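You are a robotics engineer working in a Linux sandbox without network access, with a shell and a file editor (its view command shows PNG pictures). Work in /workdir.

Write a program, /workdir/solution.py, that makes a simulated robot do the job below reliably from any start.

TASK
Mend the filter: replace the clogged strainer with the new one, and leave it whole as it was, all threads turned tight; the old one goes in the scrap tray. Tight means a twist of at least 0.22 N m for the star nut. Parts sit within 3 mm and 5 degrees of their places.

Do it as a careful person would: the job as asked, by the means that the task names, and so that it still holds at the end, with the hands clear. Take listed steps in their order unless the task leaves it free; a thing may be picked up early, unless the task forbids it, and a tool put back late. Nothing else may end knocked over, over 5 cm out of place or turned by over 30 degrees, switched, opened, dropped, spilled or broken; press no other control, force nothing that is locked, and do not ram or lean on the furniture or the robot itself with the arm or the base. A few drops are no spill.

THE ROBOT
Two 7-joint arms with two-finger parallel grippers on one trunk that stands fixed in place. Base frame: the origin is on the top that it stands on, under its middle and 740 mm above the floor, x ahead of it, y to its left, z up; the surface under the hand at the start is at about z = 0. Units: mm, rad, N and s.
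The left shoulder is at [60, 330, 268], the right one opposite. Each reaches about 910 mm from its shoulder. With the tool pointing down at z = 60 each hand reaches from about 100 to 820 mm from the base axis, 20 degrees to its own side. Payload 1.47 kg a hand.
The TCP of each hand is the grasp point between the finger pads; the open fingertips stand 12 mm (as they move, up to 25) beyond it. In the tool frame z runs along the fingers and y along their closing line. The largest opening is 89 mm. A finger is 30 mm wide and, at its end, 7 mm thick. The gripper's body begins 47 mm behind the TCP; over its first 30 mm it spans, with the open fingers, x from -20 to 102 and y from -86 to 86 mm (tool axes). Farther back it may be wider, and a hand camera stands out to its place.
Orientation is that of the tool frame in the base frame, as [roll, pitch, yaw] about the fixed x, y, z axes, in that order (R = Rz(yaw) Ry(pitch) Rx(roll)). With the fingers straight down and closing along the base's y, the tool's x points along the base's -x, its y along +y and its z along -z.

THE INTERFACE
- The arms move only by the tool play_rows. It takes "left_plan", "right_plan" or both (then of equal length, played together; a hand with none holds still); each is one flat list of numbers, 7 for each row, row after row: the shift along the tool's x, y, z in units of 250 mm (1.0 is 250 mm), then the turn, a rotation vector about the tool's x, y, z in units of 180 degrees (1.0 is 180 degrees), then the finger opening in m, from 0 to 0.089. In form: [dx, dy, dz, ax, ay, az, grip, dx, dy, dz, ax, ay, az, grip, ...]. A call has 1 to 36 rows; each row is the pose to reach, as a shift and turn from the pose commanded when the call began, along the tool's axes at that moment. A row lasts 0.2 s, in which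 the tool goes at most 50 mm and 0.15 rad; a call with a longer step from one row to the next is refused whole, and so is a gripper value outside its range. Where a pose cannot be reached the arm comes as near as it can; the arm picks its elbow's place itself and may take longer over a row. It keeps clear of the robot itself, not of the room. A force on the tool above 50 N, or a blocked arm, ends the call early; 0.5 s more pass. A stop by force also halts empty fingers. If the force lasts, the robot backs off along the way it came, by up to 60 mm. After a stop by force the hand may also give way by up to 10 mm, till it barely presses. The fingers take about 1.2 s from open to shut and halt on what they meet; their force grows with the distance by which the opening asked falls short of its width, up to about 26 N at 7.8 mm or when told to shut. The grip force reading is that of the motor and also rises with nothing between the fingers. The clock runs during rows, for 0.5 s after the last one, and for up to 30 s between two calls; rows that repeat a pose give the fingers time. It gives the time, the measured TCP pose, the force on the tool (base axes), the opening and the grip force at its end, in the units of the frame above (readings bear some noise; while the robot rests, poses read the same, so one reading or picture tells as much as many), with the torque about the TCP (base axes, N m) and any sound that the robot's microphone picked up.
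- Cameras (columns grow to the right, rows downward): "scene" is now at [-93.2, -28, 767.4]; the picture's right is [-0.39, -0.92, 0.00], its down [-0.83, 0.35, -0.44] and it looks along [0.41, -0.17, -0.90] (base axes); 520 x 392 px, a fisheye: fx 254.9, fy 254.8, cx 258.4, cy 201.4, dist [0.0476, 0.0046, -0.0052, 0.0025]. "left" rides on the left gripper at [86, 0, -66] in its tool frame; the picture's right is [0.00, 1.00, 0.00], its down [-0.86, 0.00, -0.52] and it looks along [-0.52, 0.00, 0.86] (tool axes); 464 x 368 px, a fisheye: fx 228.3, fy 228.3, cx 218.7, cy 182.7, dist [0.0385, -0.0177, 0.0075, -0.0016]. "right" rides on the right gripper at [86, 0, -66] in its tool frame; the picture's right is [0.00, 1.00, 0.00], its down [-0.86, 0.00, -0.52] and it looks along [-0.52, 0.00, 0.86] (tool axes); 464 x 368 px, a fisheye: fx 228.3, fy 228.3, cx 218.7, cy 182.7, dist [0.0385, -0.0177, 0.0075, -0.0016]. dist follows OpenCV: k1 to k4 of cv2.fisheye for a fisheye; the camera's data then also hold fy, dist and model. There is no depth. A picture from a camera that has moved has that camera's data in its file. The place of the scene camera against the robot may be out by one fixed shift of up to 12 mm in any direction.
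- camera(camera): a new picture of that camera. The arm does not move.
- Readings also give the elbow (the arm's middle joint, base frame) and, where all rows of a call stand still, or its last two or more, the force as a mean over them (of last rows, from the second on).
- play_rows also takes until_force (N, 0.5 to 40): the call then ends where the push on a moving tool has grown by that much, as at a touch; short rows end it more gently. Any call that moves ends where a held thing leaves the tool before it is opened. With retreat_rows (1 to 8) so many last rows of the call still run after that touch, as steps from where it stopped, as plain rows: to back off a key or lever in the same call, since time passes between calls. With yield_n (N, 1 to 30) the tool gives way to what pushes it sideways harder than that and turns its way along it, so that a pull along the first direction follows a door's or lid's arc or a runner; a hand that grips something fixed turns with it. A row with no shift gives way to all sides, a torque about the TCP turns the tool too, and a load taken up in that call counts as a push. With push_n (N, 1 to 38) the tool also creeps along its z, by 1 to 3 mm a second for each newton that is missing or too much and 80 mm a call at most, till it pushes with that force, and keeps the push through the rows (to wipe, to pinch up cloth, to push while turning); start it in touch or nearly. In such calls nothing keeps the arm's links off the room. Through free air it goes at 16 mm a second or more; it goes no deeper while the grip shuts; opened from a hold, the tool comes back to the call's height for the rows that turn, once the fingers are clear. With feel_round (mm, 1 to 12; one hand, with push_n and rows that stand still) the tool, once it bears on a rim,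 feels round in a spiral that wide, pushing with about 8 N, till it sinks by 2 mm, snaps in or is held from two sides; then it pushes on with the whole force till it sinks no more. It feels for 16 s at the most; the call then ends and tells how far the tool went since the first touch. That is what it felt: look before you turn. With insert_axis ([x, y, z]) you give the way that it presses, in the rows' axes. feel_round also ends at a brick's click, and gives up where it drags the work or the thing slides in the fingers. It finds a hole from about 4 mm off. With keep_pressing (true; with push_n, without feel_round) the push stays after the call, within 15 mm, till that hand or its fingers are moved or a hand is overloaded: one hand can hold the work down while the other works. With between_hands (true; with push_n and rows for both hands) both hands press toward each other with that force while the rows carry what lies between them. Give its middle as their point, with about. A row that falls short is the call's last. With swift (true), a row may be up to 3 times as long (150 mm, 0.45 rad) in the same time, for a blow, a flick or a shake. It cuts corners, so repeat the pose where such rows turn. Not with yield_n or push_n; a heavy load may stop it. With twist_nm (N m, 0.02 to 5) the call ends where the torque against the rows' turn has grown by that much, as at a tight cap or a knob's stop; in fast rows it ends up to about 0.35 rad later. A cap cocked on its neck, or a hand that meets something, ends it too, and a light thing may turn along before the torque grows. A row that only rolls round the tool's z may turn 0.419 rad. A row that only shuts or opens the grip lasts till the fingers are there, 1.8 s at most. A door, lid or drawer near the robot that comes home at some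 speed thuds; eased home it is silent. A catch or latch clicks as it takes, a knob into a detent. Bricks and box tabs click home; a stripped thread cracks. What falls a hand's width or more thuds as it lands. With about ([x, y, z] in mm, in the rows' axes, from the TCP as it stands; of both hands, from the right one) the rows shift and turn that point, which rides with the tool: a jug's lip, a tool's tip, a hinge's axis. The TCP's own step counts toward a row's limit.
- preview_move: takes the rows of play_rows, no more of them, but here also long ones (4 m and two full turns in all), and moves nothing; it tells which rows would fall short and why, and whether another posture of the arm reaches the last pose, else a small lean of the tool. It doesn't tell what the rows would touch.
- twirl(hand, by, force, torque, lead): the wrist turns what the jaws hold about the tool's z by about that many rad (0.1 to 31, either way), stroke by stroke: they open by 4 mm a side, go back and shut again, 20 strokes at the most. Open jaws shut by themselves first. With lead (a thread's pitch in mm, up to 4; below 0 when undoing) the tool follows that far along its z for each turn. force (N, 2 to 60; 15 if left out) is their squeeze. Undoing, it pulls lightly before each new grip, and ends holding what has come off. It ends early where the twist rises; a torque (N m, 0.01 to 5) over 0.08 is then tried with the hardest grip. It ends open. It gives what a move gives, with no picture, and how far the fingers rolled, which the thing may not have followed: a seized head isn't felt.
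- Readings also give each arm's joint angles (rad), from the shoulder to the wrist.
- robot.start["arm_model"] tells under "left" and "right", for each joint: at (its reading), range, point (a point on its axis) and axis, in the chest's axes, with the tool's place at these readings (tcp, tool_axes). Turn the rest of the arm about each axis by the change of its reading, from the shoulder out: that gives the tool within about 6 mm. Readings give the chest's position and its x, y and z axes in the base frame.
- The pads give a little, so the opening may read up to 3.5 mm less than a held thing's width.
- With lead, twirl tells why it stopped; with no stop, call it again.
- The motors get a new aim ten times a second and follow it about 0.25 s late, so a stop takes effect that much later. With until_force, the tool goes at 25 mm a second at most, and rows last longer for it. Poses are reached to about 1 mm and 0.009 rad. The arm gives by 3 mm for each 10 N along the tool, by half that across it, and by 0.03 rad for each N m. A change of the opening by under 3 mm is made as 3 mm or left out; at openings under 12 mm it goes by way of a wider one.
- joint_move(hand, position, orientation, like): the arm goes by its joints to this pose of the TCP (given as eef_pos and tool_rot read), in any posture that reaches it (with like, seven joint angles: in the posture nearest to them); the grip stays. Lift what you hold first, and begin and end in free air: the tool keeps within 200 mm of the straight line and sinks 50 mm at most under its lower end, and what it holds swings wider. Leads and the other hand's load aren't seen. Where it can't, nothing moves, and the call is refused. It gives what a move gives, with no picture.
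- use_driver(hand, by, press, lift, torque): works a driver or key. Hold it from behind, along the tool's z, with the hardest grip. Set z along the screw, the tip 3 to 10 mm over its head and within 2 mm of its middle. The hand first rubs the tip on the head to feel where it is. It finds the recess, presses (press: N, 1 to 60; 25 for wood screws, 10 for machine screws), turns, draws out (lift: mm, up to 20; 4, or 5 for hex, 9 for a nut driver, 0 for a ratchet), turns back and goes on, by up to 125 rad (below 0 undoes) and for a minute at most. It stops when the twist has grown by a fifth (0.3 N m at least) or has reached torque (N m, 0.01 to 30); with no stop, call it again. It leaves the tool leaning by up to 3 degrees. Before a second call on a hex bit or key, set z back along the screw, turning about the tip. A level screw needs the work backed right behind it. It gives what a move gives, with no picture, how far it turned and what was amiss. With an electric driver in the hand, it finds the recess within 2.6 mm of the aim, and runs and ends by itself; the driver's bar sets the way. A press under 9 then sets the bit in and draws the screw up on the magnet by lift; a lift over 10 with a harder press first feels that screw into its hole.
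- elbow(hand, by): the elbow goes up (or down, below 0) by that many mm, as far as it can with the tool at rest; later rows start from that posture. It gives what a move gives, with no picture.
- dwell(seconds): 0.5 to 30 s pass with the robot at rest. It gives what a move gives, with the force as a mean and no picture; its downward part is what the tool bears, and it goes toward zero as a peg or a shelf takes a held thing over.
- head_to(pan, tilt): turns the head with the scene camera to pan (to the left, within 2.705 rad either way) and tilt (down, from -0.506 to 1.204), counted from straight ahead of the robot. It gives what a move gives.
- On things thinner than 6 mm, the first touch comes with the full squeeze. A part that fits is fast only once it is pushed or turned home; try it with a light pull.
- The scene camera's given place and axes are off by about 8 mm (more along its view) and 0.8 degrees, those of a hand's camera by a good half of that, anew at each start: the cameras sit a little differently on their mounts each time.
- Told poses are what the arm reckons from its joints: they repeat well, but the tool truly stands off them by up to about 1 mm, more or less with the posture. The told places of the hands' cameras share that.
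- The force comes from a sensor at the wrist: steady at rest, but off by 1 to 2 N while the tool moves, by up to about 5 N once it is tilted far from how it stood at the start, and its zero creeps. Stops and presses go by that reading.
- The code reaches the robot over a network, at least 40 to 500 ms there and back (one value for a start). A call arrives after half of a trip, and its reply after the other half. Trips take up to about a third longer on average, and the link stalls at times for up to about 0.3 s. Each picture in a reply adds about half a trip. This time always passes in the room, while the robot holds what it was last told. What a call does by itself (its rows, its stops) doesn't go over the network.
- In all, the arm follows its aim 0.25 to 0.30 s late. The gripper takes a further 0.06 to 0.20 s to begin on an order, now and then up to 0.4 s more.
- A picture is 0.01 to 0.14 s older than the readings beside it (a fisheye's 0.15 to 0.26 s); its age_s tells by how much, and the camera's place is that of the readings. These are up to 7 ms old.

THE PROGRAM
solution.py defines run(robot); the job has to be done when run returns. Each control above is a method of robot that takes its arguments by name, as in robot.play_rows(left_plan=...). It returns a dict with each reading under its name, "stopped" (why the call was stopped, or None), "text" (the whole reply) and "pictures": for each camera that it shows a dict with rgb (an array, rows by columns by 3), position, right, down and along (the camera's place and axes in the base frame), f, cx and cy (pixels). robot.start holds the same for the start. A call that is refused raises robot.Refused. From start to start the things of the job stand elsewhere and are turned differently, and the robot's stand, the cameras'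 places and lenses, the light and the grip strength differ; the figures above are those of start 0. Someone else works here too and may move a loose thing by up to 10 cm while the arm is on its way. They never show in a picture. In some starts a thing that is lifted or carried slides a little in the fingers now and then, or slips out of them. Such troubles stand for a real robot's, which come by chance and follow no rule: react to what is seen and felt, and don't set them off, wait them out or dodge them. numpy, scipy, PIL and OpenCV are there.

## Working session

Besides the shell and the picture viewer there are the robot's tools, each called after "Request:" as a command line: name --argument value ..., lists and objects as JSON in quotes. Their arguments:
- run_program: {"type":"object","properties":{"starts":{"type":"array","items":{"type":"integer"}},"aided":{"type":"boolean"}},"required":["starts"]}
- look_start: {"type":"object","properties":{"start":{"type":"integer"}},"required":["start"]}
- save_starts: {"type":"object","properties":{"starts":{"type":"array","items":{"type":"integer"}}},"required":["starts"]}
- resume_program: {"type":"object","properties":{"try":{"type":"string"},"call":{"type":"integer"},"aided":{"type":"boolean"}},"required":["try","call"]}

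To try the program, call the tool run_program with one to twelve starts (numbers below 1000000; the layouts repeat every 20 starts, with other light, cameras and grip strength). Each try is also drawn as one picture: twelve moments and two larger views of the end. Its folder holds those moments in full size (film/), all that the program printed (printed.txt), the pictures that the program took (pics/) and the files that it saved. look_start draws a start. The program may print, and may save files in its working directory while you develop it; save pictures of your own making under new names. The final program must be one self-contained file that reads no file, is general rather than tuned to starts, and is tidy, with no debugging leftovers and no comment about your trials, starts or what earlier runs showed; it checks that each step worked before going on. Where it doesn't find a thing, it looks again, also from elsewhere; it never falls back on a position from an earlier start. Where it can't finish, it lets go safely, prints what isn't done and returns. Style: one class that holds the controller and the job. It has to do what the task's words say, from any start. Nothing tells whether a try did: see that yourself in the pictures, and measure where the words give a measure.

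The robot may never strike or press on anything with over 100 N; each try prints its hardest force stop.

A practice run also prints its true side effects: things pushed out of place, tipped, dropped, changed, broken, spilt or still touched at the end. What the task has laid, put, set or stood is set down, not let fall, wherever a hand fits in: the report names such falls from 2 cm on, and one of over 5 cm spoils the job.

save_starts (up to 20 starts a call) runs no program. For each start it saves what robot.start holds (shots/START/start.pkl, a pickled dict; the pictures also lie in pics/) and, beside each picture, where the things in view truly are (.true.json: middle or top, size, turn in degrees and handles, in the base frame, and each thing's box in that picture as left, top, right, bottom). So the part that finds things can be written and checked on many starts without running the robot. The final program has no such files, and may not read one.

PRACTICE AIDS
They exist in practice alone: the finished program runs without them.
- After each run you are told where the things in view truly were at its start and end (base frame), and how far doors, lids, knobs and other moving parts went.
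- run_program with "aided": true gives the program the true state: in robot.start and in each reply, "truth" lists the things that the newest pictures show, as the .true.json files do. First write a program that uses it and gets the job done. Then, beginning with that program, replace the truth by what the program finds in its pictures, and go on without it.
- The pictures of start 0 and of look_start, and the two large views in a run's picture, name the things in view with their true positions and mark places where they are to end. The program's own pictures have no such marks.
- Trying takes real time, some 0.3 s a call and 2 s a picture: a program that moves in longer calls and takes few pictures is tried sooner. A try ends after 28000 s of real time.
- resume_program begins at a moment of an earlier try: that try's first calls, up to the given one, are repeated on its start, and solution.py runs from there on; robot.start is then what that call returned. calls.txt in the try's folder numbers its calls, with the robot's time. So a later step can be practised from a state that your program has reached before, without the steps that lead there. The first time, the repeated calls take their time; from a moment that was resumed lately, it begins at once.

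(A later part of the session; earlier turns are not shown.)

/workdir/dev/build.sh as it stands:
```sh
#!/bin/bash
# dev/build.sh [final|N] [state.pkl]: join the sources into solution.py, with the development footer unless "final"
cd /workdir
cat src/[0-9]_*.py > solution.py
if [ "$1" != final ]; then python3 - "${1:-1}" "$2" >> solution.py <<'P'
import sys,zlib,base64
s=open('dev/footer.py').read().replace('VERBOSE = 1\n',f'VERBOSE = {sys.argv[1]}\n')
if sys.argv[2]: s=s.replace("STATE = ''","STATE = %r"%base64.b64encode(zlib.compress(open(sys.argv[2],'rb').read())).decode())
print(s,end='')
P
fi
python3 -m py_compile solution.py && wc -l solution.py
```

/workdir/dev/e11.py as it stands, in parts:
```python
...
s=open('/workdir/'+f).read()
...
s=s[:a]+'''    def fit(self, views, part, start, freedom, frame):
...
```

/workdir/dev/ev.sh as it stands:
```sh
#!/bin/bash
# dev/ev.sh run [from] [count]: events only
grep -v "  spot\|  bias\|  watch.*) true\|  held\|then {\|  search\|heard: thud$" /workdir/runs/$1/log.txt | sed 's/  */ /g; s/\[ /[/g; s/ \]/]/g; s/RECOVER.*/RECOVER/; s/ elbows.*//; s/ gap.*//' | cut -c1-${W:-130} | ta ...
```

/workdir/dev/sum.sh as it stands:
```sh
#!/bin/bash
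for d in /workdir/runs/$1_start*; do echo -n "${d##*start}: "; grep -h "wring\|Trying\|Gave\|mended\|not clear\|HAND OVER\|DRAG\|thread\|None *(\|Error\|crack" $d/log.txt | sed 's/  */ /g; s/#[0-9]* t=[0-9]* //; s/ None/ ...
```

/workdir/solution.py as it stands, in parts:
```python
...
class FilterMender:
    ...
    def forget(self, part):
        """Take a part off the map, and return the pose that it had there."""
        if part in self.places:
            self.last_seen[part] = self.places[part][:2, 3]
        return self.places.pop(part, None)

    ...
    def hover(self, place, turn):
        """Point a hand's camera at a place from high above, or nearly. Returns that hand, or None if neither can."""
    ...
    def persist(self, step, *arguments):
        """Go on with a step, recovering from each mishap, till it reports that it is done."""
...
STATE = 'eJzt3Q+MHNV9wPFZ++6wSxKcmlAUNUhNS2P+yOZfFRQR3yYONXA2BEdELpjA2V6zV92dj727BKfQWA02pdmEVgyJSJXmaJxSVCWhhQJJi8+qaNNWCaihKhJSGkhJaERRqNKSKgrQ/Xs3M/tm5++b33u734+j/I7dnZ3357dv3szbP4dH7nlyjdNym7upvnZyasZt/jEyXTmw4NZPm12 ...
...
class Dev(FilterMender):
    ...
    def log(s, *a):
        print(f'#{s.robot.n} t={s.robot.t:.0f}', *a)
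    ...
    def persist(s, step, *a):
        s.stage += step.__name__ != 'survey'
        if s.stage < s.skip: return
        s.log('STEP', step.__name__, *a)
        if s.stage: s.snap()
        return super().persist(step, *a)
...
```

Request:
resume_program --try "048_start163" --call 143

```text
start 163: the program ran to its end; ended at 348 s after 71 calls; force stops 0; side effects: none; picture: runs/051_start163/film.png
truly, at the start (base frame, mm): strainer middle [228.0, 285.0, 36.0], turned -179.0 degrees; filter dome middle [290.0, 200.0, 85.0], turned -90.0 degrees; star nut middle [290.0, 200.0, 139.0], turned -90.0 degrees; clogged strainer middle [290.0, 200.0, 76.0], turned -90.0 degrees; scrap top [320.0, -160.0, 4.0], turned -90.0 degrees; leaflet middle [490.0, 242.0, 133.0], turned -81.0 degrees; parts tub middle [600.0, 650.0, 35.0], turned -3.0 degrees
truly, at the end (base frame, mm): strainer middle [228.0, 285.0, 36.0], turned -179.0 degrees; filter dome middle [340.0, 49.0, 45.0], turned -13.0 degrees; star nut middle [240.0, 50.0, 9.0], turned 170.0 degrees; clogged strainer middle [290.0, 200.0, 76.0], turned -90.0 degrees; scrap top [320.0, -160.0, 4.0], turned -90.0 degrees; leaflet middle [490.0, 242.0, 133.0], turned -81.0 degrees; scrap tray middle [320.0, -160.0, 18.0], turned -90.0 degrees
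```

```bash
cd /workdir && cat runs/051_start163/log.txt | sed 's/  */ /g; s/ true None//; s/elbows.*//' | cut -c1-190
```

```text
#0 t=0 RECOVER {'nut': None, 'dome': None, 'new': None, 'old': None}
 #2 t=244.3 stopped: | heard: thud
#3 t=247 then {'nut': None, 'dome': None, 'new': None, 'old': None}
#3 t=247 STEP transfer dome bench
#3 t=247 search new 0.6
#7 t=250 spot new l [228.3 286.3 235.1 0.1] [([229.0, 286.0, 36.0], 0, 0.8)]
#11 t=254 spot new l [206.1 247.1 235.1 1. ] [([229.0, 287.0, 36.0], 0, 0.73)]
#11 t=254 FOUND new [229.1 286.4 36. ] 0.0 0.72 1.0
#11 t=254 search dome 0.6
#15 t=259 spot dome l [161.1 -29.4 234.9 -0. ] [([165.0, -114.0, 28.0], 90, 0.79), ([165.0, -114.0, 28.0], 90, 0.79)]
#19 t=263 spot dome l [ 136.6 -149.8 234.9 0.9] [([165.0, -115.0, 28.0], 90, 0.77), ([165.0, -115.0, 28.0], 90, 0.77)]
#19 t=263 FOUND dome [ 164.8 -115. 27.2] 89.2 0.77 0.84
#19 t=263 search nut 0.6
#23 t=269 spot nut l [241.6 50. 235. -0. ] [([241.0, 51.0, 9.0], 0, 0.86), ([241.0, 51.0, 9.0], 0, 0.86)]
#27 t=273 spot nut l [213.3 15.3 235. 0.9] [([241.0, 51.0, 9.0], 0, 0.99), ([241.0, 51.0, 9.0], 0, 0.98)]
#27 t=273 FOUND nut [241.4 50.9 9. ] 0.0 0.88 0.64
#29 t=277 choose right [ 164.65 -112.01 39.13 -1.52 0. 0. ] 
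#32 t=281 watch dome r [ 164.43 -115.32 27.23] 89.1 (0.78, 1.0)
#35 t=286 watch dome r [ 164.43 -115.76 27.07] 88.9 (0.75, 1.0)
#38 t=290 watch dome r [ 164.55 -115.87 26.75] 88.6 (0.62, 0.75)
#42 t=294 hold dome [-48.27 0.8 11.01] [-57.28 -0.12] mid [ 166.31 -116.08 26.42] gap 55.7 27.1 F [0.09 0.02 0.61] [(0.58, 0.5), (0.56, 0.5)]
#43 t=295 HAND OVER
#46 t=303 held dome [-48.33 -0.31 11.96] [-57.18 -0.12] mid [350.93 -86.89 335.03] gap 54.8 25.9 F [ 0.24 0.1 -1.8 ] [(0.47, 0.51), (0.35, 0.72)]
#58 t=329 handed dome [ 0.33 -0.37 -5.09] [-0.2 -0.07] mid [350.46 83.51 304.19] gap 55.1 27.8 F [ 0.1 -0.6 0. ] []
#60 t=335 choose left [340.35 50.32 90.91 0. 0. 0. ] 
#64 t=340 held dome [ 0.27 0.64 -5.02] [ 3.18 -0.12] mid [342.45 52.03 70.7 ] gap 54.5 25.6 F [ 0.36 -0.39 -0.06] [(0.63, 0.79)]
#71 t=348 watch dome l [340.5 50.04 44.93] 0.0 (0.85, 0.89)
#71 t=348 END {'nut': None, 'dome': None, 'new': None, 'old': None}
```

```bash
cd /workdir && cat > dev/x10.py <<'E'


def trial(s):
    s.skip = 0; s.places.pop('dome'); s.last_seen['dome'] = np.array([100., -130]); s.forget('nut'); s.forget('new')
    s.log('hover', s.hover(np.array([-8., -155]), 0.9))
    s.persist(s.transfer, 'dome', 'bench')
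Dev.trial = trial
E
dev/build.sh 1 my/s163.pkl; cat dev/x10.py >> solution.py; python3 -m py_compile solution.py; sed -n '160,167p' runs/050_start163/calls.txt
```

```text
1497 solution.py
160 260.3 s play_rows
161 261.4 s dwell
162 261.5 s camera
163 263.2 s preview_move
164 266.9 s play_rows
165 267.0 s preview_move
166 270.2 s play_rows
167 272.8 s dwell
```

Request:
resume_program --try "050_start163" --call 162

```text
start 163: the program ran to its end; ended at 370 s after 73 calls; force stops 0; side effects: none; picture: runs/052_start163/film.png
truly, at the start (base frame, mm): strainer middle [228.0, 285.0, 36.0], turned -179.0 degrees; filter dome middle [290.0, 200.0, 85.0], turned -90.0 degrees; star nut middle [290.0, 200.0, 139.0], turned -90.0 degrees; clogged strainer middle [290.0, 200.0, 76.0], turned -90.0 degrees; scrap top [320.0, -160.0, 4.0], turned -90.0 degrees; leaflet middle [490.0, 242.0, 133.0], turned -81.0 degrees; parts tub middle [600.0, 650.0, 35.0], turned -3.0 degrees
truly, at the end (base frame, mm): strainer middle [228.0, 285.0, 36.0], turned -179.0 degrees; filter dome middle [339.0, -10.0, 45.0], turned 173.0 degrees; star nut middle [240.0, 50.0, 9.0], turned 170.0 degrees; clogged strainer middle [290.0, 200.0, 76.0], turned -90.0 degrees; scrap top [320.0, -160.0, 4.0], turned -90.0 degrees; scrap tray middle [320.0, -160.0, 18.0], turned -90.0 degrees; leaflet middle [490.0, 242.0, 133.0], turned -81.0 degrees
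```

```bash
cd /workdir && cat runs/052_start163/log.txt | sed 's/  */ /g; s/ true None//; s/elbows.*//' | cut -c1-190
```

```text
#4 t=270 SHORT right from [ 300.75 -449.82 339.64 -0.86 -0. -0. ] to [ -35.97 -119.75 235. -0.9 0. 0. ] rows 14 at [ 14.3 -103.5 253.7 -0.89 0.01 0. ] [1.452, -0.92, 0.234, 2.658, 0.183, 1.3
#4 t=270 hover right
#4 t=270 STEP transfer dome bench
#4 t=270 search new 0.6
#10 t=277 spot new l [228.4 286.6 235. 0.1] [([229.0, 286.0, 36.0], 0, 0.79)]
#14 t=281 spot new l [206.3 247.4 235. 1. ] [([229.0, 287.0, 36.0], 0, 0.77)]
#14 t=281 FOUND new [228.7 286.4 36. ] 0.0 0.68 1.0
#14 t=281 search dome 0.6
#18 t=285 spot dome l [ 99.8 -130.1 235. 0. ] [([155.0, 29.0, 28.0], 89, 0.69), ([290.0, 202.0, 89.0], 2, 0.48)]
#22 t=289 spot dome l [127.1 -6.2 235. 0.9] [([155.0, 29.0, 28.0], 89, 0.68), ([155.0, 29.0, 28.0], 89, 0.67)]
#22 t=289 FOUND dome [155.1 29.1 27.2] 88.8 0.67 1.0
#22 t=289 search nut 0.6
#26 t=295 spot nut l [241.5 50.2 234.9 -0. ] [([241.0, 51.0, 9.0], 0, 0.88), ([241.0, 51.0, 9.0], 0, 0.87)]
#30 t=299 spot nut l [213.4 15.3 235. 0.9] [([241.0, 51.0, 9.0], 0, 0.99), ([241.0, 51.0, 9.0], 0, 0.99)]
#30 t=299 FOUND nut [241.3 50.7 9. ] 0.0 0.89 0.69
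#31 t=299 choose left [155.41 26.15 39.12 1.68 0. 0. ] 
#34 t=303 watch dome l [154.29 29.09 26.99] 88.5 (0.68, 1.0)
#37 t=307 watch dome l [154.36 28.36 27.83] 89.5 (0.69, 1.0)
#40 t=311 watch dome l [154.07 28.19 27.99] 89.5 (0.55, 0.65)
#44 t=315 hold dome [-47.63 -0.47 10.23] [-57.29 0.12] mid [154.8 28.04 28.04] gap 55.7 27.1 F [-0.02 -0.2 0.82] [(0.6, 0.5), (0.49, 0.5)]
#45 t=316 HAND OVER
#48 t=323 held dome [-47.54 0.81 11.23] [-57.27 0.12] mid [350.73 87.41 332.1 ] gap 55.7 27.2 F [ 0.55 -0.19 -1.81] [(0.63, 0.42), (0.63, 0.4)]
 #51 LOW ELBOW right [75.9, -621.0, 328.9] [348.8, -84.5, 344.1]
#60 t=348 handed dome [ 1.04 0.52 -5.21] [ 0.09 -0.2 ] mid [350.06 -83.85 303.61] gap 55.7 27.2 F [ 0.2 0.1 -0.2] []
#62 t=355 choose right [341.04 -10.68 90.79 0. -0. 0. ] 
#66 t=361 held dome [ 0.93 0.41 -4.84] [-1.28 -0.08] mid [337.67 -10.19 70.37] gap 55.7 27.7 F [ 0.1 0.13 -0.13] [(0.88, 0.8)]
#73 t=370 watch dome r [339.59 -9.63 44.93] 0.0 (0.79, 0.93)
#73 t=370 END {'nut': None, 'dome': None, 'new': None, 'old': None}
```

```bash
cd /workdir && dev/build.sh 1 && cp -r src old/src_053 && grep -c "^STATE = ''" solution.py && grep -c "Dev.trial" solution.py
```

```text
1497 solution.py
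1
0
```

Request:
run_program --starts '[167,168,169,170,171,172,173,174,175,176,177,178]'

```text
start 167: the program ran to its end; ended at 504 s after 310 calls; force stops 0; side effects: none; picture: runs/053_start167/film.png
truly, at the start (base frame, mm): strainer middle [254.0, 355.0, 36.0], turned 79.0 degrees; filter dome middle [240.0, 200.0, 85.0], turned -90.0 degrees; star nut middle [240.0, 200.0, 139.0], turned -90.0 degrees; clogged strainer middle [240.0, 200.0, 76.0], turned -90.0 degrees; scrap top [270.0, -160.0, 4.0], turned -90.0 degrees; leaflet middle [448.0, 192.0, 133.0], turned -81.0 degrees; scrap tray middle [270.0, -160.0, 18.0], turned -90.0 degrees
truly, at the end (base frame, mm): strainer middle [240.0, 200.0, 76.0], turned 48.0 degrees; filter dome middle [240.0, 199.0, 85.0], turned -90.0 degrees; star nut middle [240.0, 200.0, 139.0], turned -124.0 degrees; clogged strainer middle [272.0, -157.0, 40.0], turned -90.0 degrees; scrap top [270.0, -160.0, 4.0], turned -90.0 degrees; leaflet middle [448.0, 192.0, 133.0], turned -81.0 degrees; scrap tray middle [270.0, -160.0, 18.0], turned -90.0 degrees

start 168: the program ran to its end; ended at 506 s after 319 calls; force stops 0; side effects: none; picture: runs/053_start168/film.png
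truly, at the start (base frame, mm): strainer middle [246.0, 309.0, 36.0], turned 20.0 degrees; filter dome middle [290.0, 50.0, 85.0], turned -90.0 degrees; star nut middle [290.0, 50.0, 139.0], turned -90.0 degrees; clogged strainer middle [290.0, 50.0, 76.0], turned -90.0 degrees; scrap top [320.0, -310.0, 4.0], turned -90.0 degrees; leaflet middle [546.0, -1.0, 133.0], turned -80.0 degrees
truly, at the end (base frame, mm): strainer middle [290.0, 50.0, 76.0], turned 4.0 degrees; filter dome middle [289.0, 49.0, 85.0], turned -90.0 degrees; star nut middle [290.0, 50.0, 139.0], turned -117.0 degrees; clogged strainer middle [318.0, -303.0, 40.0], turned -107.0 degrees; scrap top [320.0, -310.0, 4.0], turned -90.0 degrees; scrap tray middle [320.0, -310.0, 18.0], turned -90.0 degrees; parts tub middle [600.0, 500.0, 35.0], turned -3.0 degrees

start 169: the program ran to its end; ended at 596 s after 308 calls; force stops 0; side effects: none; picture: runs/053_start169/film.png
truly, at the start (base frame, mm): strainer middle [319.0, 186.0, 36.0], turned -100.0 degrees; filter dome middle [290.0, 50.0, 85.0], turned -90.0 degrees; star nut middle [290.0, 50.0, 139.0], turned -90.0 degrees; clogged strainer middle [290.0, 50.0, 76.0], turned -90.0 degrees; scrap top [320.0, -310.0, 4.0], turned -90.0 degrees; leaflet middle [542.0, -53.0, 133.0], turned -98.0 degrees; scrap tray middle [320.0, -310.0, 18.0], turned -90.0 degrees
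truly, at the end (base frame, mm): strainer middle [290.0, 50.0, 76.0], turned -101.0 degrees; filter dome middle [289.0, 49.0, 85.0], turned -90.0 degrees; star nut middle [290.0, 50.0, 139.0], turned -115.0 degrees; clogged strainer middle [318.0, -302.0, 40.0], turned -107.0 degrees; scrap top [320.0, -310.0, 4.0], turned -90.0 degrees; scrap tray middle [320.0, -310.0, 18.0], turned -90.0 degrees; parts tub middle [600.0, 500.0, 35.0], turned -3.0 degrees

start 170: the program ran to its end; ended at 517 s after 313 calls; force stops 0; side effects: none; picture: runs/053_start170/film.png
truly, at the start (base frame, mm): strainer middle [155.0, 61.0, 36.0], turned -73.0 degrees; filter dome middle [240.0, 50.0, 85.0], turned -90.0 degrees; star nut middle [240.0, 50.0, 139.0], turned -90.0 degrees; clogged strainer middle [240.0, 50.0, 76.0], turned -90.0 degrees; scrap top [270.0, -310.0, 4.0], turned -90.0 degrees; leaflet middle [483.0, 124.0, 133.0], turned -109.0 degrees; scrap tray middle [270.0, -310.0, 18.0], turned -90.0 degrees
truly, at the end (base frame, mm): strainer middle [240.0, 50.0, 76.0], turned -74.0 degrees; filter dome middle [240.0, 49.0, 85.0], turned -90.0 degrees; star nut middle [240.0, 50.0, 139.0], turned -116.0 degrees; clogged strainer middle [269.0, -303.0, 40.0], turned -135.0 degrees; scrap top [270.0, -310.0, 4.0], turned -90.0 degrees; scrap tray middle [270.0, -310.0, 18.0], turned -90.0 degrees; parts tub middle [550.0, 500.0, 35.0], turned -3.0 degrees

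start 171: the program ran to its end; ended at 543 s after 323 calls; force stops 0; side effects: none; picture: runs/053_start171/film.png
truly, at the start (base frame, mm): strainer middle [146.0, 191.0, 36.0], turned -104.0 degrees; filter dome middle [290.0, 50.0, 85.0], turned -90.0 degrees; star nut middle [290.0, 50.0, 139.0], turned -90.0 degrees; clogged strainer middle [290.0, 50.0, 76.0], turned -90.0 degrees; scrap top [320.0, -310.0, 4.0], turned -90.0 degrees; leaflet middle [533.0, 103.0, 133.0], turned -107.0 degrees; scrap tray middle [320.0, -310.0, 18.0], turned -90.0 degrees
truly, at the end (base frame, mm): strainer middle [289.0, 50.0, 76.0], turned -104.0 degrees; filter dome middle [290.0, 49.0, 85.0], turned -87.0 degrees; star nut middle [290.0, 50.0, 139.0], turned -114.0 degrees; clogged strainer middle [320.0, -302.0, 40.0], turned -101.0 degrees; scrap top [320.0, -310.0, 4.0], turned -90.0 degrees; scrap tray middle [320.0, -310.0, 18.0], turned -90.0 degrees; parts tub middle [600.0, 500.0, 35.0], turned -3.0 degrees

start 172: the program ran to its end; ended at 544 s after 328 calls; force stops 0; side effects: none; picture: runs/053_start172/film.png
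truly, at the start (base frame, mm): strainer middle [339.0, 140.0, 36.0], turned -100.0 degrees; filter dome middle [290.0, 50.0, 85.0], turned -90.0 degrees; star nut middle [290.0, 50.0, 139.0], turned -90.0 degrees; clogged strainer middle [290.0, 50.0, 76.0], turned -90.0 degrees; scrap top [320.0, -310.0, 4.0], turned -90.0 degrees; leaflet middle [582.0, 134.0, 133.0], turned -84.0 degrees; scrap tray middle [320.0, -310.0, 18.0], turned -90.0 degrees
truly, at the end (base frame, mm): strainer middle [290.0, 50.0, 76.0], turned 106.0 degrees; filter dome middle [290.0, 50.0, 85.0], turned -90.0 degrees; star nut middle [290.0, 50.0, 139.0], turned -107.0 degrees; clogged strainer middle [317.0, -297.0, 40.0], turned -106.0 degrees; scrap top [320.0, -310.0, 4.0], turned -90.0 degrees; scrap tray middle [320.0, -310.0, 18.0], turned -90.0 degrees; parts tub middle [600.0, 500.0, 35.0], turned -3.0 degrees

start 173: the program ran to its end; ended at 521 s after 308 calls; force stops 0; side effects: none; picture: runs/053_start173/film.png
truly, at the start (base frame, mm): strainer middle [348.0, 255.0, 36.0], turned 99.0 degrees; filter dome middle [290.0, 150.0, 85.0], turned -90.0 degrees; star nut middle [290.0, 150.0, 139.0], turned -90.0 degrees; clogged strainer middle [290.0, 150.0, 76.0], turned -90.0 degrees; scrap top [320.0, -210.0, 4.0], turned -90.0 degrees; leaflet middle [540.0, 20.0, 133.0], turned -88.0 degrees; scrap tray middle [320.0, -210.0, 18.0], turned -90.0 degrees
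truly, at the end (base frame, mm): strainer middle [290.0, 150.0, 76.0], turned 91.0 degrees; filter dome middle [290.0, 150.0, 85.0], turned -90.0 degrees; star nut middle [290.0, 150.0, 139.0], turned -114.0 degrees; clogged strainer middle [325.0, -205.0, 40.0], turned -90.0 degrees; scrap top [320.0, -210.0, 4.0], turned -90.0 degrees; scrap tray middle [320.0, -210.0, 18.0], turned -90.0 degrees

start 174: the program ran to its end; ended at 623 s after 321 calls; force stops 0; side effects: none; picture: runs/053_start174/film.png
truly, at the start (base frame, mm): strainer middle [218.0, 168.0, 36.0], turned 44.0 degrees; filter dome middle [290.0, 0.0, 85.0], turned -90.0 degrees; star nut middle [290.0, 0.0, 139.0], turned -90.0 degrees; clogged strainer middle [290.0, 0.0, 76.0], turned -90.0 degrees; scrap top [320.0, -360.0, 4.0], turned -90.0 degrees; leaflet middle [564.0, 90.0, 133.0], turned -85.0 degrees; scrap tray middle [320.0, -360.0, 18.0], turned -90.0 degrees
truly, at the end (base frame, mm): strainer middle [289.0, 0.0, 76.0], turned 44.0 degrees; filter dome middle [289.0, 0.0, 85.0], turned -90.0 degrees; star nut middle [290.0, 0.0, 139.0], turned -118.0 degrees; clogged strainer middle [322.0, -352.0, 40.0], turned -119.0 degrees; scrap top [320.0, -360.0, 4.0], turned -90.0 degrees; scrap tray middle [320.0, -360.0, 18.0], turned -90.0 degrees; parts tub middle [600.0, 450.0, 35.0], turned -3.0 degrees

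start 175: the program ran to its end; ended at 511 s after 309 calls; force stops 0; side effects: none; picture: runs/053_start175/film.png
truly, at the start (base frame, mm): strainer middle [247.0, 327.0, 36.0], turned -160.0 degrees; filter dome middle [240.0, 200.0, 85.0], turned -90.0 degrees; star nut middle [240.0, 200.0, 139.0], turned -90.0 degrees; clogged strainer middle [240.0, 200.0, 76.0], turned -90.0 degrees; scrap top [270.0, -160.0, 4.0], turned -90.0 degrees; leaflet middle [537.0, 158.0, 133.0], turned -85.0 degrees
truly, at the end (base frame, mm): strainer middle [239.0, 200.0, 76.0], turned 178.0 degrees; filter dome middle [239.0, 200.0, 85.0], turned -90.0 degrees; star nut middle [240.0, 200.0, 139.0], turned -135.0 degrees; clogged strainer middle [276.0, -153.0, 40.0], turned -90.0 degrees; scrap top [270.0, -160.0, 4.0], turned -90.0 degrees; scrap tray middle [270.0, -160.0, 18.0], turned -90.0 degrees

start 176: the program ran to its end; ended at 524 s after 332 calls; force stops 0; side effects: none; picture: runs/053_start176/film.png
truly, at the start (base frame, mm): strainer middle [376.0, 407.0, 36.0], turned -124.0 degrees; filter dome middle [290.0, 150.0, 85.0], turned -90.0 degrees; star nut middle [290.0, 150.0, 139.0], turned -90.0 degrees; clogged strainer middle [290.0, 150.0, 76.0], turned -90.0 degrees; scrap top [320.0, -210.0, 4.0], turned -90.0 degrees; leaflet middle [527.0, 126.0, 133.0], turned -107.0 degrees; scrap tray middle [320.0, -210.0, 18.0], turned -90.0 degrees
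truly, at the end (base frame, mm): strainer middle [289.0, 150.0, 76.0], turned -161.0 degrees; filter dome middle [290.0, 150.0, 85.0], turned -75.0 degrees; star nut middle [290.0, 150.0, 139.0], turned -124.0 degrees; clogged strainer middle [324.0, -211.0, 40.0], turned -90.0 degrees; scrap top [320.0, -210.0, 4.0], turned -90.0 degrees; scrap tray middle [320.0, -210.0, 18.0], turned -90.0 degrees

start 177: the program ran to its end; ended at 625 s after 413 calls; force stops 0; side effects: none; picture: runs/053_start177/film.png
truly, at the start (base frame, mm): strainer middle [204.0, 370.0, 36.0], turned -50.0 degrees; filter dome middle [290.0, 200.0, 85.0], turned -90.0 degrees; star nut middle [290.0, 200.0, 139.0], turned -90.0 degrees; clogged strainer middle [290.0, 200.0, 76.0], turned -90.0 degrees; scrap top [320.0, -160.0, 4.0], turned -90.0 degrees; leaflet middle [541.0, 166.0, 133.0], turned -97.0 degrees
truly, at the end (base frame, mm): strainer middle [290.0, 199.0, 76.0], turned -88.0 degrees; filter dome middle [289.0, 201.0, 85.0], turned -3.0 degrees; star nut middle [290.0, 200.0, 139.0], turned -115.0 degrees; clogged strainer middle [326.0, -158.0, 40.0], turned -81.0 degrees; scrap top [320.0, -160.0, 4.0], turned -90.0 degrees; scrap tray middle [320.0, -160.0, 18.0], turned -90.0 degrees

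start 178: the program ran to its end; ended at 606 s after 322 calls; force stops 0; side effects: none; picture: runs/053_start178/film.png
truly, at the start (base frame, mm): strainer middle [186.0, 14.0, 36.0], turned -123.0 degrees; filter dome middle [240.0, 100.0, 85.0], turned -90.0 degrees; star nut middle [240.0, 100.0, 139.0], turned -90.0 degrees; clogged strainer middle [240.0, 100.0, 76.0], turned -90.0 degrees; scrap top [270.0, -260.0, 4.0], turned -90.0 degrees; leaflet middle [522.0, 102.0, 133.0], turned -93.0 degrees; scrap tray middle [270.0, -260.0, 18.0], turned -90.0 degrees
truly, at the end (base frame, mm): strainer middle [240.0, 100.0, 76.0], turned -93.0 degrees; filter dome middle [241.0, 100.0, 85.0], turned -90.0 degrees; star nut middle [240.0, 100.0, 139.0], turned -112.0 degrees; clogged strainer middle [268.0, -251.0, 40.0], turned -92.0 degrees; scrap top [270.0, -260.0, 4.0], turned -90.0 degrees; scrap tray middle [270.0, -260.0, 18.0], turned -90.0 degrees; parts tub middle [550.0, 550.0, 35.0], turned -3.0 degrees
```

```bash
cd /workdir; dev/sum.sh 053; W=150 dev/ev.sh 053_start177 10 50
```

```text
167: thread False True|wring 0.397 6 27.9|The filter is mended.|
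168: thread False False|thread True True|wring 0.477 4 27.1|The filter is mended.|
169: thread False True|wring 0.385 4 28.0|The filter is mended.|
170: thread False True|wring 0.468 4 27.5|The filter is mended.|
171: thread False False|thread True True|wring 0.420 4 27.9|The filter is mended.|
172: thread False False|thread True True|wring 0.382 13 24.9|The filter is mended.|
173: thread False True|wring 0.410 5 27.5|The filter is mended.|
174: thread False False|thread True True|wring 0.390 4 27.6|The filter is mended.|
175: thread False True|wring 0.388 5 28.2|The filter is mended.|
176: watch dome l (0.15, -0.08)|thread False True|wring 0.382 7 24.7|The filter is mended.|
177: dome slipped.|DRAG dome|HAND OVER|thread False False|thread True True|wring 0.392 4 28.1|The filter is mended.|
178: thread False False|thread True True|wring 0.455 5 28.0|The filter is mended.|
#113 t=179 unscrewed None
#115 t=180 choose left [239.96 49.01 33.22 0. -0. 0.]
#126 t=197 STEP transfer dome bench
#127 t=197 choose left [290.86 201.05 122. 0. 0. -0.]
#140 t=212 hold dome [0.42 1.06 -7.99] [-0.05 0.03] mid [291.25 201.96 84.99] true None
#142 t=218 choose left [360.85 349.27 88.01 0.47 0. 0.]
#153 t=230 STEP scrap
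#155 t=232 choose right [290.86 201.05 112. 0. 0. -0.]
#168 t=248 hold old [1.31 1.24 0.34] [-0.07 -0.11] mid [291.32 202.36 75.55] true None
#170 t=254 choose right [327.31 -157.31 82.34 0. 0. 0.]
#184 t=271 STEP transfer new filter
#206 t=271 choose left [207.72 372.65 71.48 0.67 -0.27 -0.]
#219 t=286 hold new [3.02 0.43 1.03] [15.37 0.04] mid [204.97 371.36 35.72] true None
#221 t=288 choose left [294.04 200.65 221.18 0. -0.27 0.]
#234 t=310 STEP transfer dome filter
#235 t=310 choose left [360.78 350.84 81.93 0.47 0. -0.]
#249 t=326 hold dome [0.19 1.07 -7.92] [-0.29 -0.12] mid [360.39 351.58 44.72] true None
#251 t=327 choose left [291.23 199.66 231.08 0. 0.01 0.]
Trying again: the dome slipped out of the fingers.
#252 t=329 RECOVER
#263 t=342 FOUND dome [431.8 243.1 27.9] 89.8 0.66 0.63 true None
#271 t=351 FOUND nut [240.2 50. 9.] 0.0 0.93 0.32 true None
#271 t=351 choose None None
#271 t=351 DRAG dome None None
#272 t=351 choose left [419.45 264.75 62.25 1.65 0. -0.3]
#280 t=368 dragged True None None
#289 t=384 FOUND dome [420.9 256.2 27.6] 89.7 0.71 0.69 true None
#290 t=384 choose left [414.57 296.07 41.8 4.78 0.27 0.3]
#304 t=405 hold dome [-77.68 0.84 37.71] [-55.3 0.08] mid [423.43 255.48 27.37] true None
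#305 t=407 HAND OVER
#320 t=436 handed dome [-0.02 0.36 -6.56] [-0.14 0.04] mid [349.66 -83.66 305.76] true None
#322 t=442 choose right [290.77 201.1 232.44 0. 0. 0.]
#335 t=465 STEP transfer nut filter
#337 t=469 choose left [240.22 50.02 27. 0. 0. 0.]
#351 t=486 hold nut [0.71 1.11 8.67] [-0. 0.03] mid [240.79 51.01 9.13] true None
#353 t=487 choose left [292.14 201.86 175.67 1.57 0. 0.]
#364 t=503 thread False False None
 #374 t=517.1 stopped: stopped in row 2 (left hand): it sank and bears again, or is held from two sides; the commanded pose is now the measured one | 
#376 t=520 thread True True None
#380 t=524 STEP tighten
 #402 t=608.1 stopped: stopped in row 5 (left hand): the torque grew by the amount asked; the commanded pose is now the measured one | 
#407 t=615 wring 0.392 4 None None 28.1
The filter is mended.
#411 t=618 STEP clear_away
#413 t=624 END {'nut': None, 'dome': None, 'new': None, 'old': None}
```

```bash
cd /workdir && dev/build.sh final && cp solution.py old/final_054.py && diff <(cat old/src_053/[0-9]_*.py) solution.py && awk 'length>120' solution.py | wc -l; grep -n -i "open(\|pickle\|truth\|debug\|trial\b\|start [0-9]" solution.py; grep -n "print(" solution.py; tail -4 solution.py
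```

```text
1359 solution.py
0
616:        def misses(trial):
617:            centre = np.append(trial[6:], top[2])
618:            off = [self.project(self.mounted(view, trial[:6]), centre) - pixel for view, pixel in zip(views, pixels)]
619:            return np.append(np.ravel(off) / 0.5, (trial - guess) / spread)
1320:                print(f'Trying again: {trouble}.')
1349:            print('The filter is mended.')
1351:            print(f"Gave up because {trouble}. Not done: {', '.join(step[0] for step in steps)}.")
1355:            print(f'The hands are not clear, because {trouble}.')


def run(robot):
    FilterMender(robot).mend()
```

Request:
run_program --starts '[179,180,181,182,183,184,185,186,187,188,189,190]'

```text
start 179: the program ran to its end; ended at 524 s after 333 calls; force stops 0; side effects: none; picture: runs/054_start179/film.png
truly, at the start (base frame, mm): strainer middle [291.0, 333.0, 36.0], turned -13.0 degrees; filter dome middle [290.0, 50.0, 85.0], turned -90.0 degrees; star nut middle [290.0, 50.0, 139.0], turned -90.0 degrees; clogged strainer middle [290.0, 50.0, 76.0], turned -90.0 degrees; scrap top [320.0, -310.0, 4.0], turned -90.0 degrees; leaflet middle [516.0, 39.0, 133.0], turned -75.0 degrees; scrap tray middle [320.0, -310.0, 18.0], turned -90.0 degrees
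truly, at the end (base frame, mm): strainer middle [290.0, 49.0, 76.0], turned -37.0 degrees; filter dome middle [291.0, 49.0, 85.0], turned -91.0 degrees; star nut middle [290.0, 50.0, 139.0], turned 111.0 degrees; clogged strainer middle [321.0, -308.0, 40.0], turned -108.0 degrees; scrap top [320.0, -310.0, 4.0], turned -90.0 degrees; scrap tray middle [320.0, -310.0, 18.0], turned -90.0 degrees; parts tub middle [600.0, 500.0, 35.0], turned -3.0 degrees
The filter is mended.

start 180: the program ran to its end; ended at 495 s after 307 calls; force stops 0; side effects: none; picture: runs/054_start180/film.png
truly, at the start (base frame, mm): strainer middle [101.0, 130.0, 36.0], turned -90.0 degrees; filter dome middle [240.0, 50.0, 85.0], turned -90.0 degrees; star nut middle [240.0, 50.0, 139.0], turned -90.0 degrees; clogged strainer middle [240.0, 50.0, 76.0], turned -90.0 degrees; scrap top [270.0, -310.0, 4.0], turned -90.0 degrees; leaflet middle [512.0, 33.0, 133.0], turned -89.0 degrees; scrap tray middle [270.0, -310.0, 18.0], turned -90.0 degrees
truly, at the end (base frame, mm): strainer middle [240.0, 50.0, 76.0], turned -89.0 degrees; filter dome middle [241.0, 50.0, 85.0], turned -90.0 degrees; star nut middle [240.0, 50.0, 139.0], turned -150.0 degrees; clogged strainer middle [271.0, -313.0, 40.0], turned -114.0 degrees; scrap top [270.0, -310.0, 4.0], turned -90.0 degrees; scrap tray middle [270.0, -310.0, 18.0], turned -90.0 degrees; parts tub middle [550.0, 500.0, 35.0], turned -3.0 degrees
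The filter is mended.

start 181: the program ran to its end; ended at 509 s after 317 calls; force stops 0; side effects: none; picture: runs/054_start181/film.png
truly, at the start (base frame, mm): strainer middle [233.0, 225.0, 36.0], turned 27.0 degrees; filter dome middle [290.0, 100.0, 85.0], turned -90.0 degrees; star nut middle [290.0, 100.0, 139.0], turned -90.0 degrees; clogged strainer middle [290.0, 100.0, 76.0], turned -90.0 degrees; scrap top [320.0, -260.0, 4.0], turned -90.0 degrees; leaflet middle [485.0, 185.0, 133.0], turned -94.0 degrees
truly, at the end (base frame, mm): strainer middle [290.0, 100.0, 76.0], turned 26.0 degrees; filter dome middle [289.0, 100.0, 85.0], turned -90.0 degrees; star nut middle [290.0, 100.0, 139.0], turned -109.0 degrees; clogged strainer middle [315.0, -259.0, 40.0], turned -97.0 degrees; scrap top [320.0, -260.0, 4.0], turned -90.0 degrees; scrap tray middle [320.0, -260.0, 18.0], turned -90.0 degrees; leaflet middle [485.0, 185.0, 133.0], turned -94.0 degrees; parts tub middle [600.0, 550.0, 35.0], turned -3.0 degrees
The filter is mended.

start 182: the program ran to its end; ended at 705 s after 437 calls; force stops 0; side effects: none; picture: runs/054_start182/film.png
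truly, at the start (base frame, mm): strainer middle [292.0, 219.0, 36.0], turned -58.0 degrees; filter dome middle [290.0, 100.0, 85.0], turned -90.0 degrees; star nut middle [290.0, 100.0, 139.0], turned -90.0 degrees; clogged strainer middle [290.0, 100.0, 76.0], turned -90.0 degrees; scrap top [320.0, -260.0, 4.0], turned -90.0 degrees; leaflet middle [548.0, 149.0, 133.0], turned -96.0 degrees
truly, at the end (base frame, mm): strainer middle [290.0, 100.0, 76.0], turned -58.0 degrees; filter dome middle [291.0, 100.0, 85.0], turned -88.0 degrees; star nut middle [290.0, 100.0, 139.0], turned -119.0 degrees; clogged strainer middle [317.0, -260.0, 40.0], turned -104.0 degrees; scrap top [320.0, -260.0, 4.0], turned -90.0 degrees; scrap tray middle [320.0, -260.0, 18.0], turned -90.0 degrees
Trying again: the dome slipped out of the fingers.
Trying again: the dome slipped out of the fingers.
Trying again: the dome slipped out of the fingers.
The filter is mended.

start 183: the program ran to its end; ended at 536 s after 322 calls; force stops 0; side effects: none; picture: runs/054_start183/film.png
truly, at the start (base frame, mm): strainer middle [228.0, 285.0, 36.0], turned -179.0 degrees; filter dome middle [290.0, 200.0, 85.0], turned -90.0 degrees; star nut middle [290.0, 200.0, 139.0], turned -90.0 degrees; clogged strainer middle [290.0, 200.0, 76.0], turned -90.0 degrees; scrap top [320.0, -160.0, 4.0], turned -90.0 degrees; leaflet middle [490.0, 242.0, 133.0], turned -81.0 degrees; scrap tray middle [320.0, -160.0, 18.0], turned -90.0 degrees; parts tub middle [600.0, 650.0, 35.0], turned -3.0 degrees
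truly, at the end (base frame, mm): strainer middle [290.0, 200.0, 76.0], turned 143.0 degrees; filter dome middle [290.0, 200.0, 85.0], turned -90.0 degrees; star nut middle [290.0, 200.0, 139.0], turned -115.0 degrees; clogged strainer middle [319.0, -149.0, 40.0], turned -90.0 degrees; scrap top [320.0, -160.0, 4.0], turned -90.0 degrees; leaflet middle [490.0, 242.0, 133.0], turned -81.0 degrees; scrap tray middle [320.0, -160.0, 18.0], turned -90.0 degrees
The filter is mended.

start 184: the program ran to its end; ended at 322 s after 470 calls; force stops 0; side effects: wj mesh is still touched; picture: runs/054_start184/film.png
truly, at the start (base frame, mm): strainer middle [151.0, 225.0, 36.0], turned 145.0 degrees; filter dome middle [290.0, 50.0, 85.0], turned -90.0 degrees; star nut middle [290.0, 50.0, 139.0], turned -90.0 degrees; clogged strainer middle [290.0, 50.0, 76.0], turned -90.0 degrees; scrap top [320.0, -310.0, 4.0], turned -90.0 degrees; scrap tray middle [320.0, -310.0, 18.0], turned -90.0 degrees; leaflet middle [532.0, 19.0, 133.0], turned -74.0 degrees
truly, at the end (base frame, mm): strainer middle [151.0, 226.0, 56.0], turned 145.0 degrees; filter dome middle [361.0, -112.0, 45.0], turned -90.0 degrees; star nut middle [139.0, 10.0, 9.0], turned 114.0 degrees; clogged strainer middle [322.0, -318.0, 40.0], turned -110.0 degrees; scrap top [320.0, -310.0, 4.0], turned -90.0 degrees; leaflet middle [532.0, 19.0, 133.0], turned -74.0 degrees; parts tub middle [600.0, 500.0, 35.0], turned -3.0 degrees
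Gave up because there is no place to set the new strainer down. Not done: fit the new strainer, put the dome back, put the star nut back, tighten the star nut.
The hands are not clear, because there is no place to set the new strainer down.

start 185: the program ran to its end; ended at 492 s after 311 calls; force stops 0; side effects: none; picture: runs/054_start185/film.png
truly, at the start (base frame, mm): strainer middle [185.0, 99.0, 36.0], turned -51.0 degrees; filter dome middle [240.0, 200.0, 85.0], turned -90.0 degrees; star nut middle [240.0, 200.0, 139.0], turned -90.0 degrees; clogged strainer middle [240.0, 200.0, 76.0], turned -90.0 degrees; scrap top [270.0, -160.0, 4.0], turned -90.0 degrees; leaflet middle [425.0, 229.0, 133.0], turned -84.0 degrees; scrap tray middle [270.0, -160.0, 18.0], turned -90.0 degrees
truly, at the end (base frame, mm): strainer middle [240.0, 200.0, 76.0], turned -50.0 degrees; filter dome middle [240.0, 200.0, 85.0], turned -90.0 degrees; star nut middle [240.0, 200.0, 139.0], turned -115.0 degrees; clogged strainer middle [271.0, -152.0, 40.0], turned -90.0 degrees; scrap top [270.0, -160.0, 4.0], turned -90.0 degrees; leaflet middle [425.0, 229.0, 133.0], turned -84.0 degrees; scrap tray middle [270.0, -160.0, 18.0], turned -90.0 degrees
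The filter is mended.

start 186: the program ran to its end; ended at 594 s after 314 calls; force stops 0; side effects: none; picture: runs/054_start186/film.png
truly, at the start (base frame, mm): strainer middle [370.0, 62.0, 36.0], turned -60.0 degrees; filter dome middle [290.0, 100.0, 85.0], turned -90.0 degrees; star nut middle [290.0, 100.0, 139.0], turned -90.0 degrees; clogged strainer middle [290.0, 100.0, 76.0], turned -90.0 degrees; scrap top [320.0, -260.0, 4.0], turned -90.0 degrees; leaflet middle [551.0, 172.0, 133.0], turned -85.0 degrees; scrap tray middle [320.0, -260.0, 18.0], turned -90.0 degrees
truly, at the end (base frame, mm): strainer middle [290.0, 99.0, 76.0], turned 179.0 degrees; filter dome middle [291.0, 100.0, 85.0], turned -91.0 degrees; star nut middle [290.0, 100.0, 139.0], turned -133.0 degrees; clogged strainer middle [317.0, -260.0, 40.0], turned -98.0 degrees; scrap top [320.0, -260.0, 4.0], turned -90.0 degrees; scrap tray middle [320.0, -260.0, 18.0], turned -90.0 degrees
The filter is mended.

start 187: the program ran to its end; ended at 701 s after 433 calls; force stops 0; side effects: none; picture: runs/054_start187/film.png
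truly, at the start (base frame, mm): strainer middle [254.0, 355.0, 36.0], turned 79.0 degrees; filter dome middle [240.0, 200.0, 85.0], turned -90.0 degrees; star nut middle [240.0, 200.0, 139.0], turned -90.0 degrees; clogged strainer middle [240.0, 200.0, 76.0], turned -90.0 degrees; scrap top [270.0, -160.0, 4.0], turned -90.0 degrees; leaflet middle [448.0, 192.0, 133.0], turned -81.0 degrees; scrap tray middle [270.0, -160.0, 18.0], turned -90.0 degrees
truly, at the end (base frame, mm): strainer middle [240.0, 200.0, 76.0], turned 48.0 degrees; filter dome middle [241.0, 200.0, 85.0], turned 126.0 degrees; star nut middle [240.0, 200.0, 139.0], turned -119.0 degrees; clogged strainer middle [283.0, -155.0, 40.0], turned -86.0 degrees; scrap top [270.0, -160.0, 4.0], turned -90.0 degrees; leaflet middle [448.0, 192.0, 133.0], turned -81.0 degrees; scrap tray middle [270.0, -160.0, 18.0], turned -90.0 degrees
Trying again: the star nut slipped out of the fingers.
Trying again: the dome slipped out of the fingers.
The filter is mended.

start 188: the program ran to its end; ended at 543 s after 320 calls; force stops 0; side effects: none; picture: runs/054_start188/film.png
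truly, at the start (base frame, mm): strainer middle [247.0, 309.0, 36.0], turned 20.0 degrees; filter dome middle [290.0, 50.0, 85.0], turned -90.0 degrees; star nut middle [290.0, 50.0, 139.0], turned -90.0 degrees; clogged strainer middle [290.0, 50.0, 76.0], turned -90.0 degrees; scrap top [320.0, -310.0, 4.0], turned -90.0 degrees; leaflet middle [546.0, -2.0, 133.0], turned -80.0 degrees
truly, at the end (base frame, mm): strainer middle [290.0, 50.0, 76.0], turned 4.0 degrees; filter dome middle [291.0, 50.0, 85.0], turned -90.0 degrees; star nut middle [290.0, 50.0, 139.0], turned -108.0 degrees; clogged strainer middle [328.0, -296.0, 40.0], turned -106.0 degrees; scrap top [320.0, -310.0, 4.0], turned -90.0 degrees; scrap tray middle [320.0, -310.0, 18.0], turned -90.0 degrees; parts tub middle [600.0, 500.0, 35.0], turned -3.0 degrees
The filter is mended.

start 189: the program ran to its end; ended at 707 s after 460 calls; force stops 0; side effects: wj filter bowl on the floor; picture: runs/054_start189/film.png
truly, at the start (base frame, mm): strainer middle [319.0, 186.0, 36.0], turned -100.0 degrees; filter dome middle [290.0, 50.0, 85.0], turned -90.0 degrees; star nut middle [290.0, 50.0, 139.0], turned -90.0 degrees; clogged strainer middle [290.0, 50.0, 76.0], turned -90.0 degrees; scrap top [320.0, -310.0, 4.0], turned -90.0 degrees; leaflet middle [542.0, -53.0, 133.0], turned -98.0 degrees; scrap tray middle [320.0, -310.0, 18.0], turned -90.0 degrees
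truly, at the end (base frame, mm): strainer middle [289.0, 50.0, 76.0], turned -103.0 degrees; filter dome middle [-858.0, -522.0, -712.0], turned 0.0 degrees; star nut middle [160.0, 10.0, 9.0], turned 174.0 degrees; clogged strainer middle [324.0, -307.0, 40.0], turned -108.0 degrees; scrap top [320.0, -310.0, 4.0], turned -90.0 degrees; scrap tray middle [320.0, -310.0, 18.0], turned -90.0 degrees; parts tub middle [600.0, 500.0, 35.0], turned -3.0 degrees
Trying again: the dome slipped out of the fingers.
Gave up because the dome is nowhere to be seen. Not done: put the dome back, put the star nut back, tighten the star nut.

start 190: the program ran to its end; ended at 543 s after 330 calls; force stops 0; side effects: none; picture: runs/054_start190/film.png
truly, at the start (base frame, mm): strainer middle [155.0, 60.0, 36.0], turned -73.0 degrees; filter dome middle [240.0, 50.0, 85.0], turned -90.0 degrees; star nut middle [240.0, 50.0, 139.0], turned -90.0 degrees; clogged strainer middle [240.0, 50.0, 76.0], turned -90.0 degrees; scrap top [270.0, -310.0, 4.0], turned -90.0 degrees; leaflet middle [483.0, 124.0, 133.0], turned -109.0 degrees; scrap tray middle [270.0, -310.0, 18.0], turned -90.0 degrees
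truly, at the end (base frame, mm): strainer middle [240.0, 50.0, 76.0], turned -73.0 degrees; filter dome middle [240.0, 50.0, 85.0], turned -90.0 degrees; star nut middle [240.0, 50.0, 139.0], turned 116.0 degrees; clogged strainer middle [273.0, -299.0, 40.0], turned -105.0 degrees; scrap top [270.0, -310.0, 4.0], turned -90.0 degrees; scrap tray middle [270.0, -310.0, 18.0], turned -90.0 degrees; parts tub middle [550.0, 500.0, 35.0], turned -3.0 degrees
The filter is mended.
```

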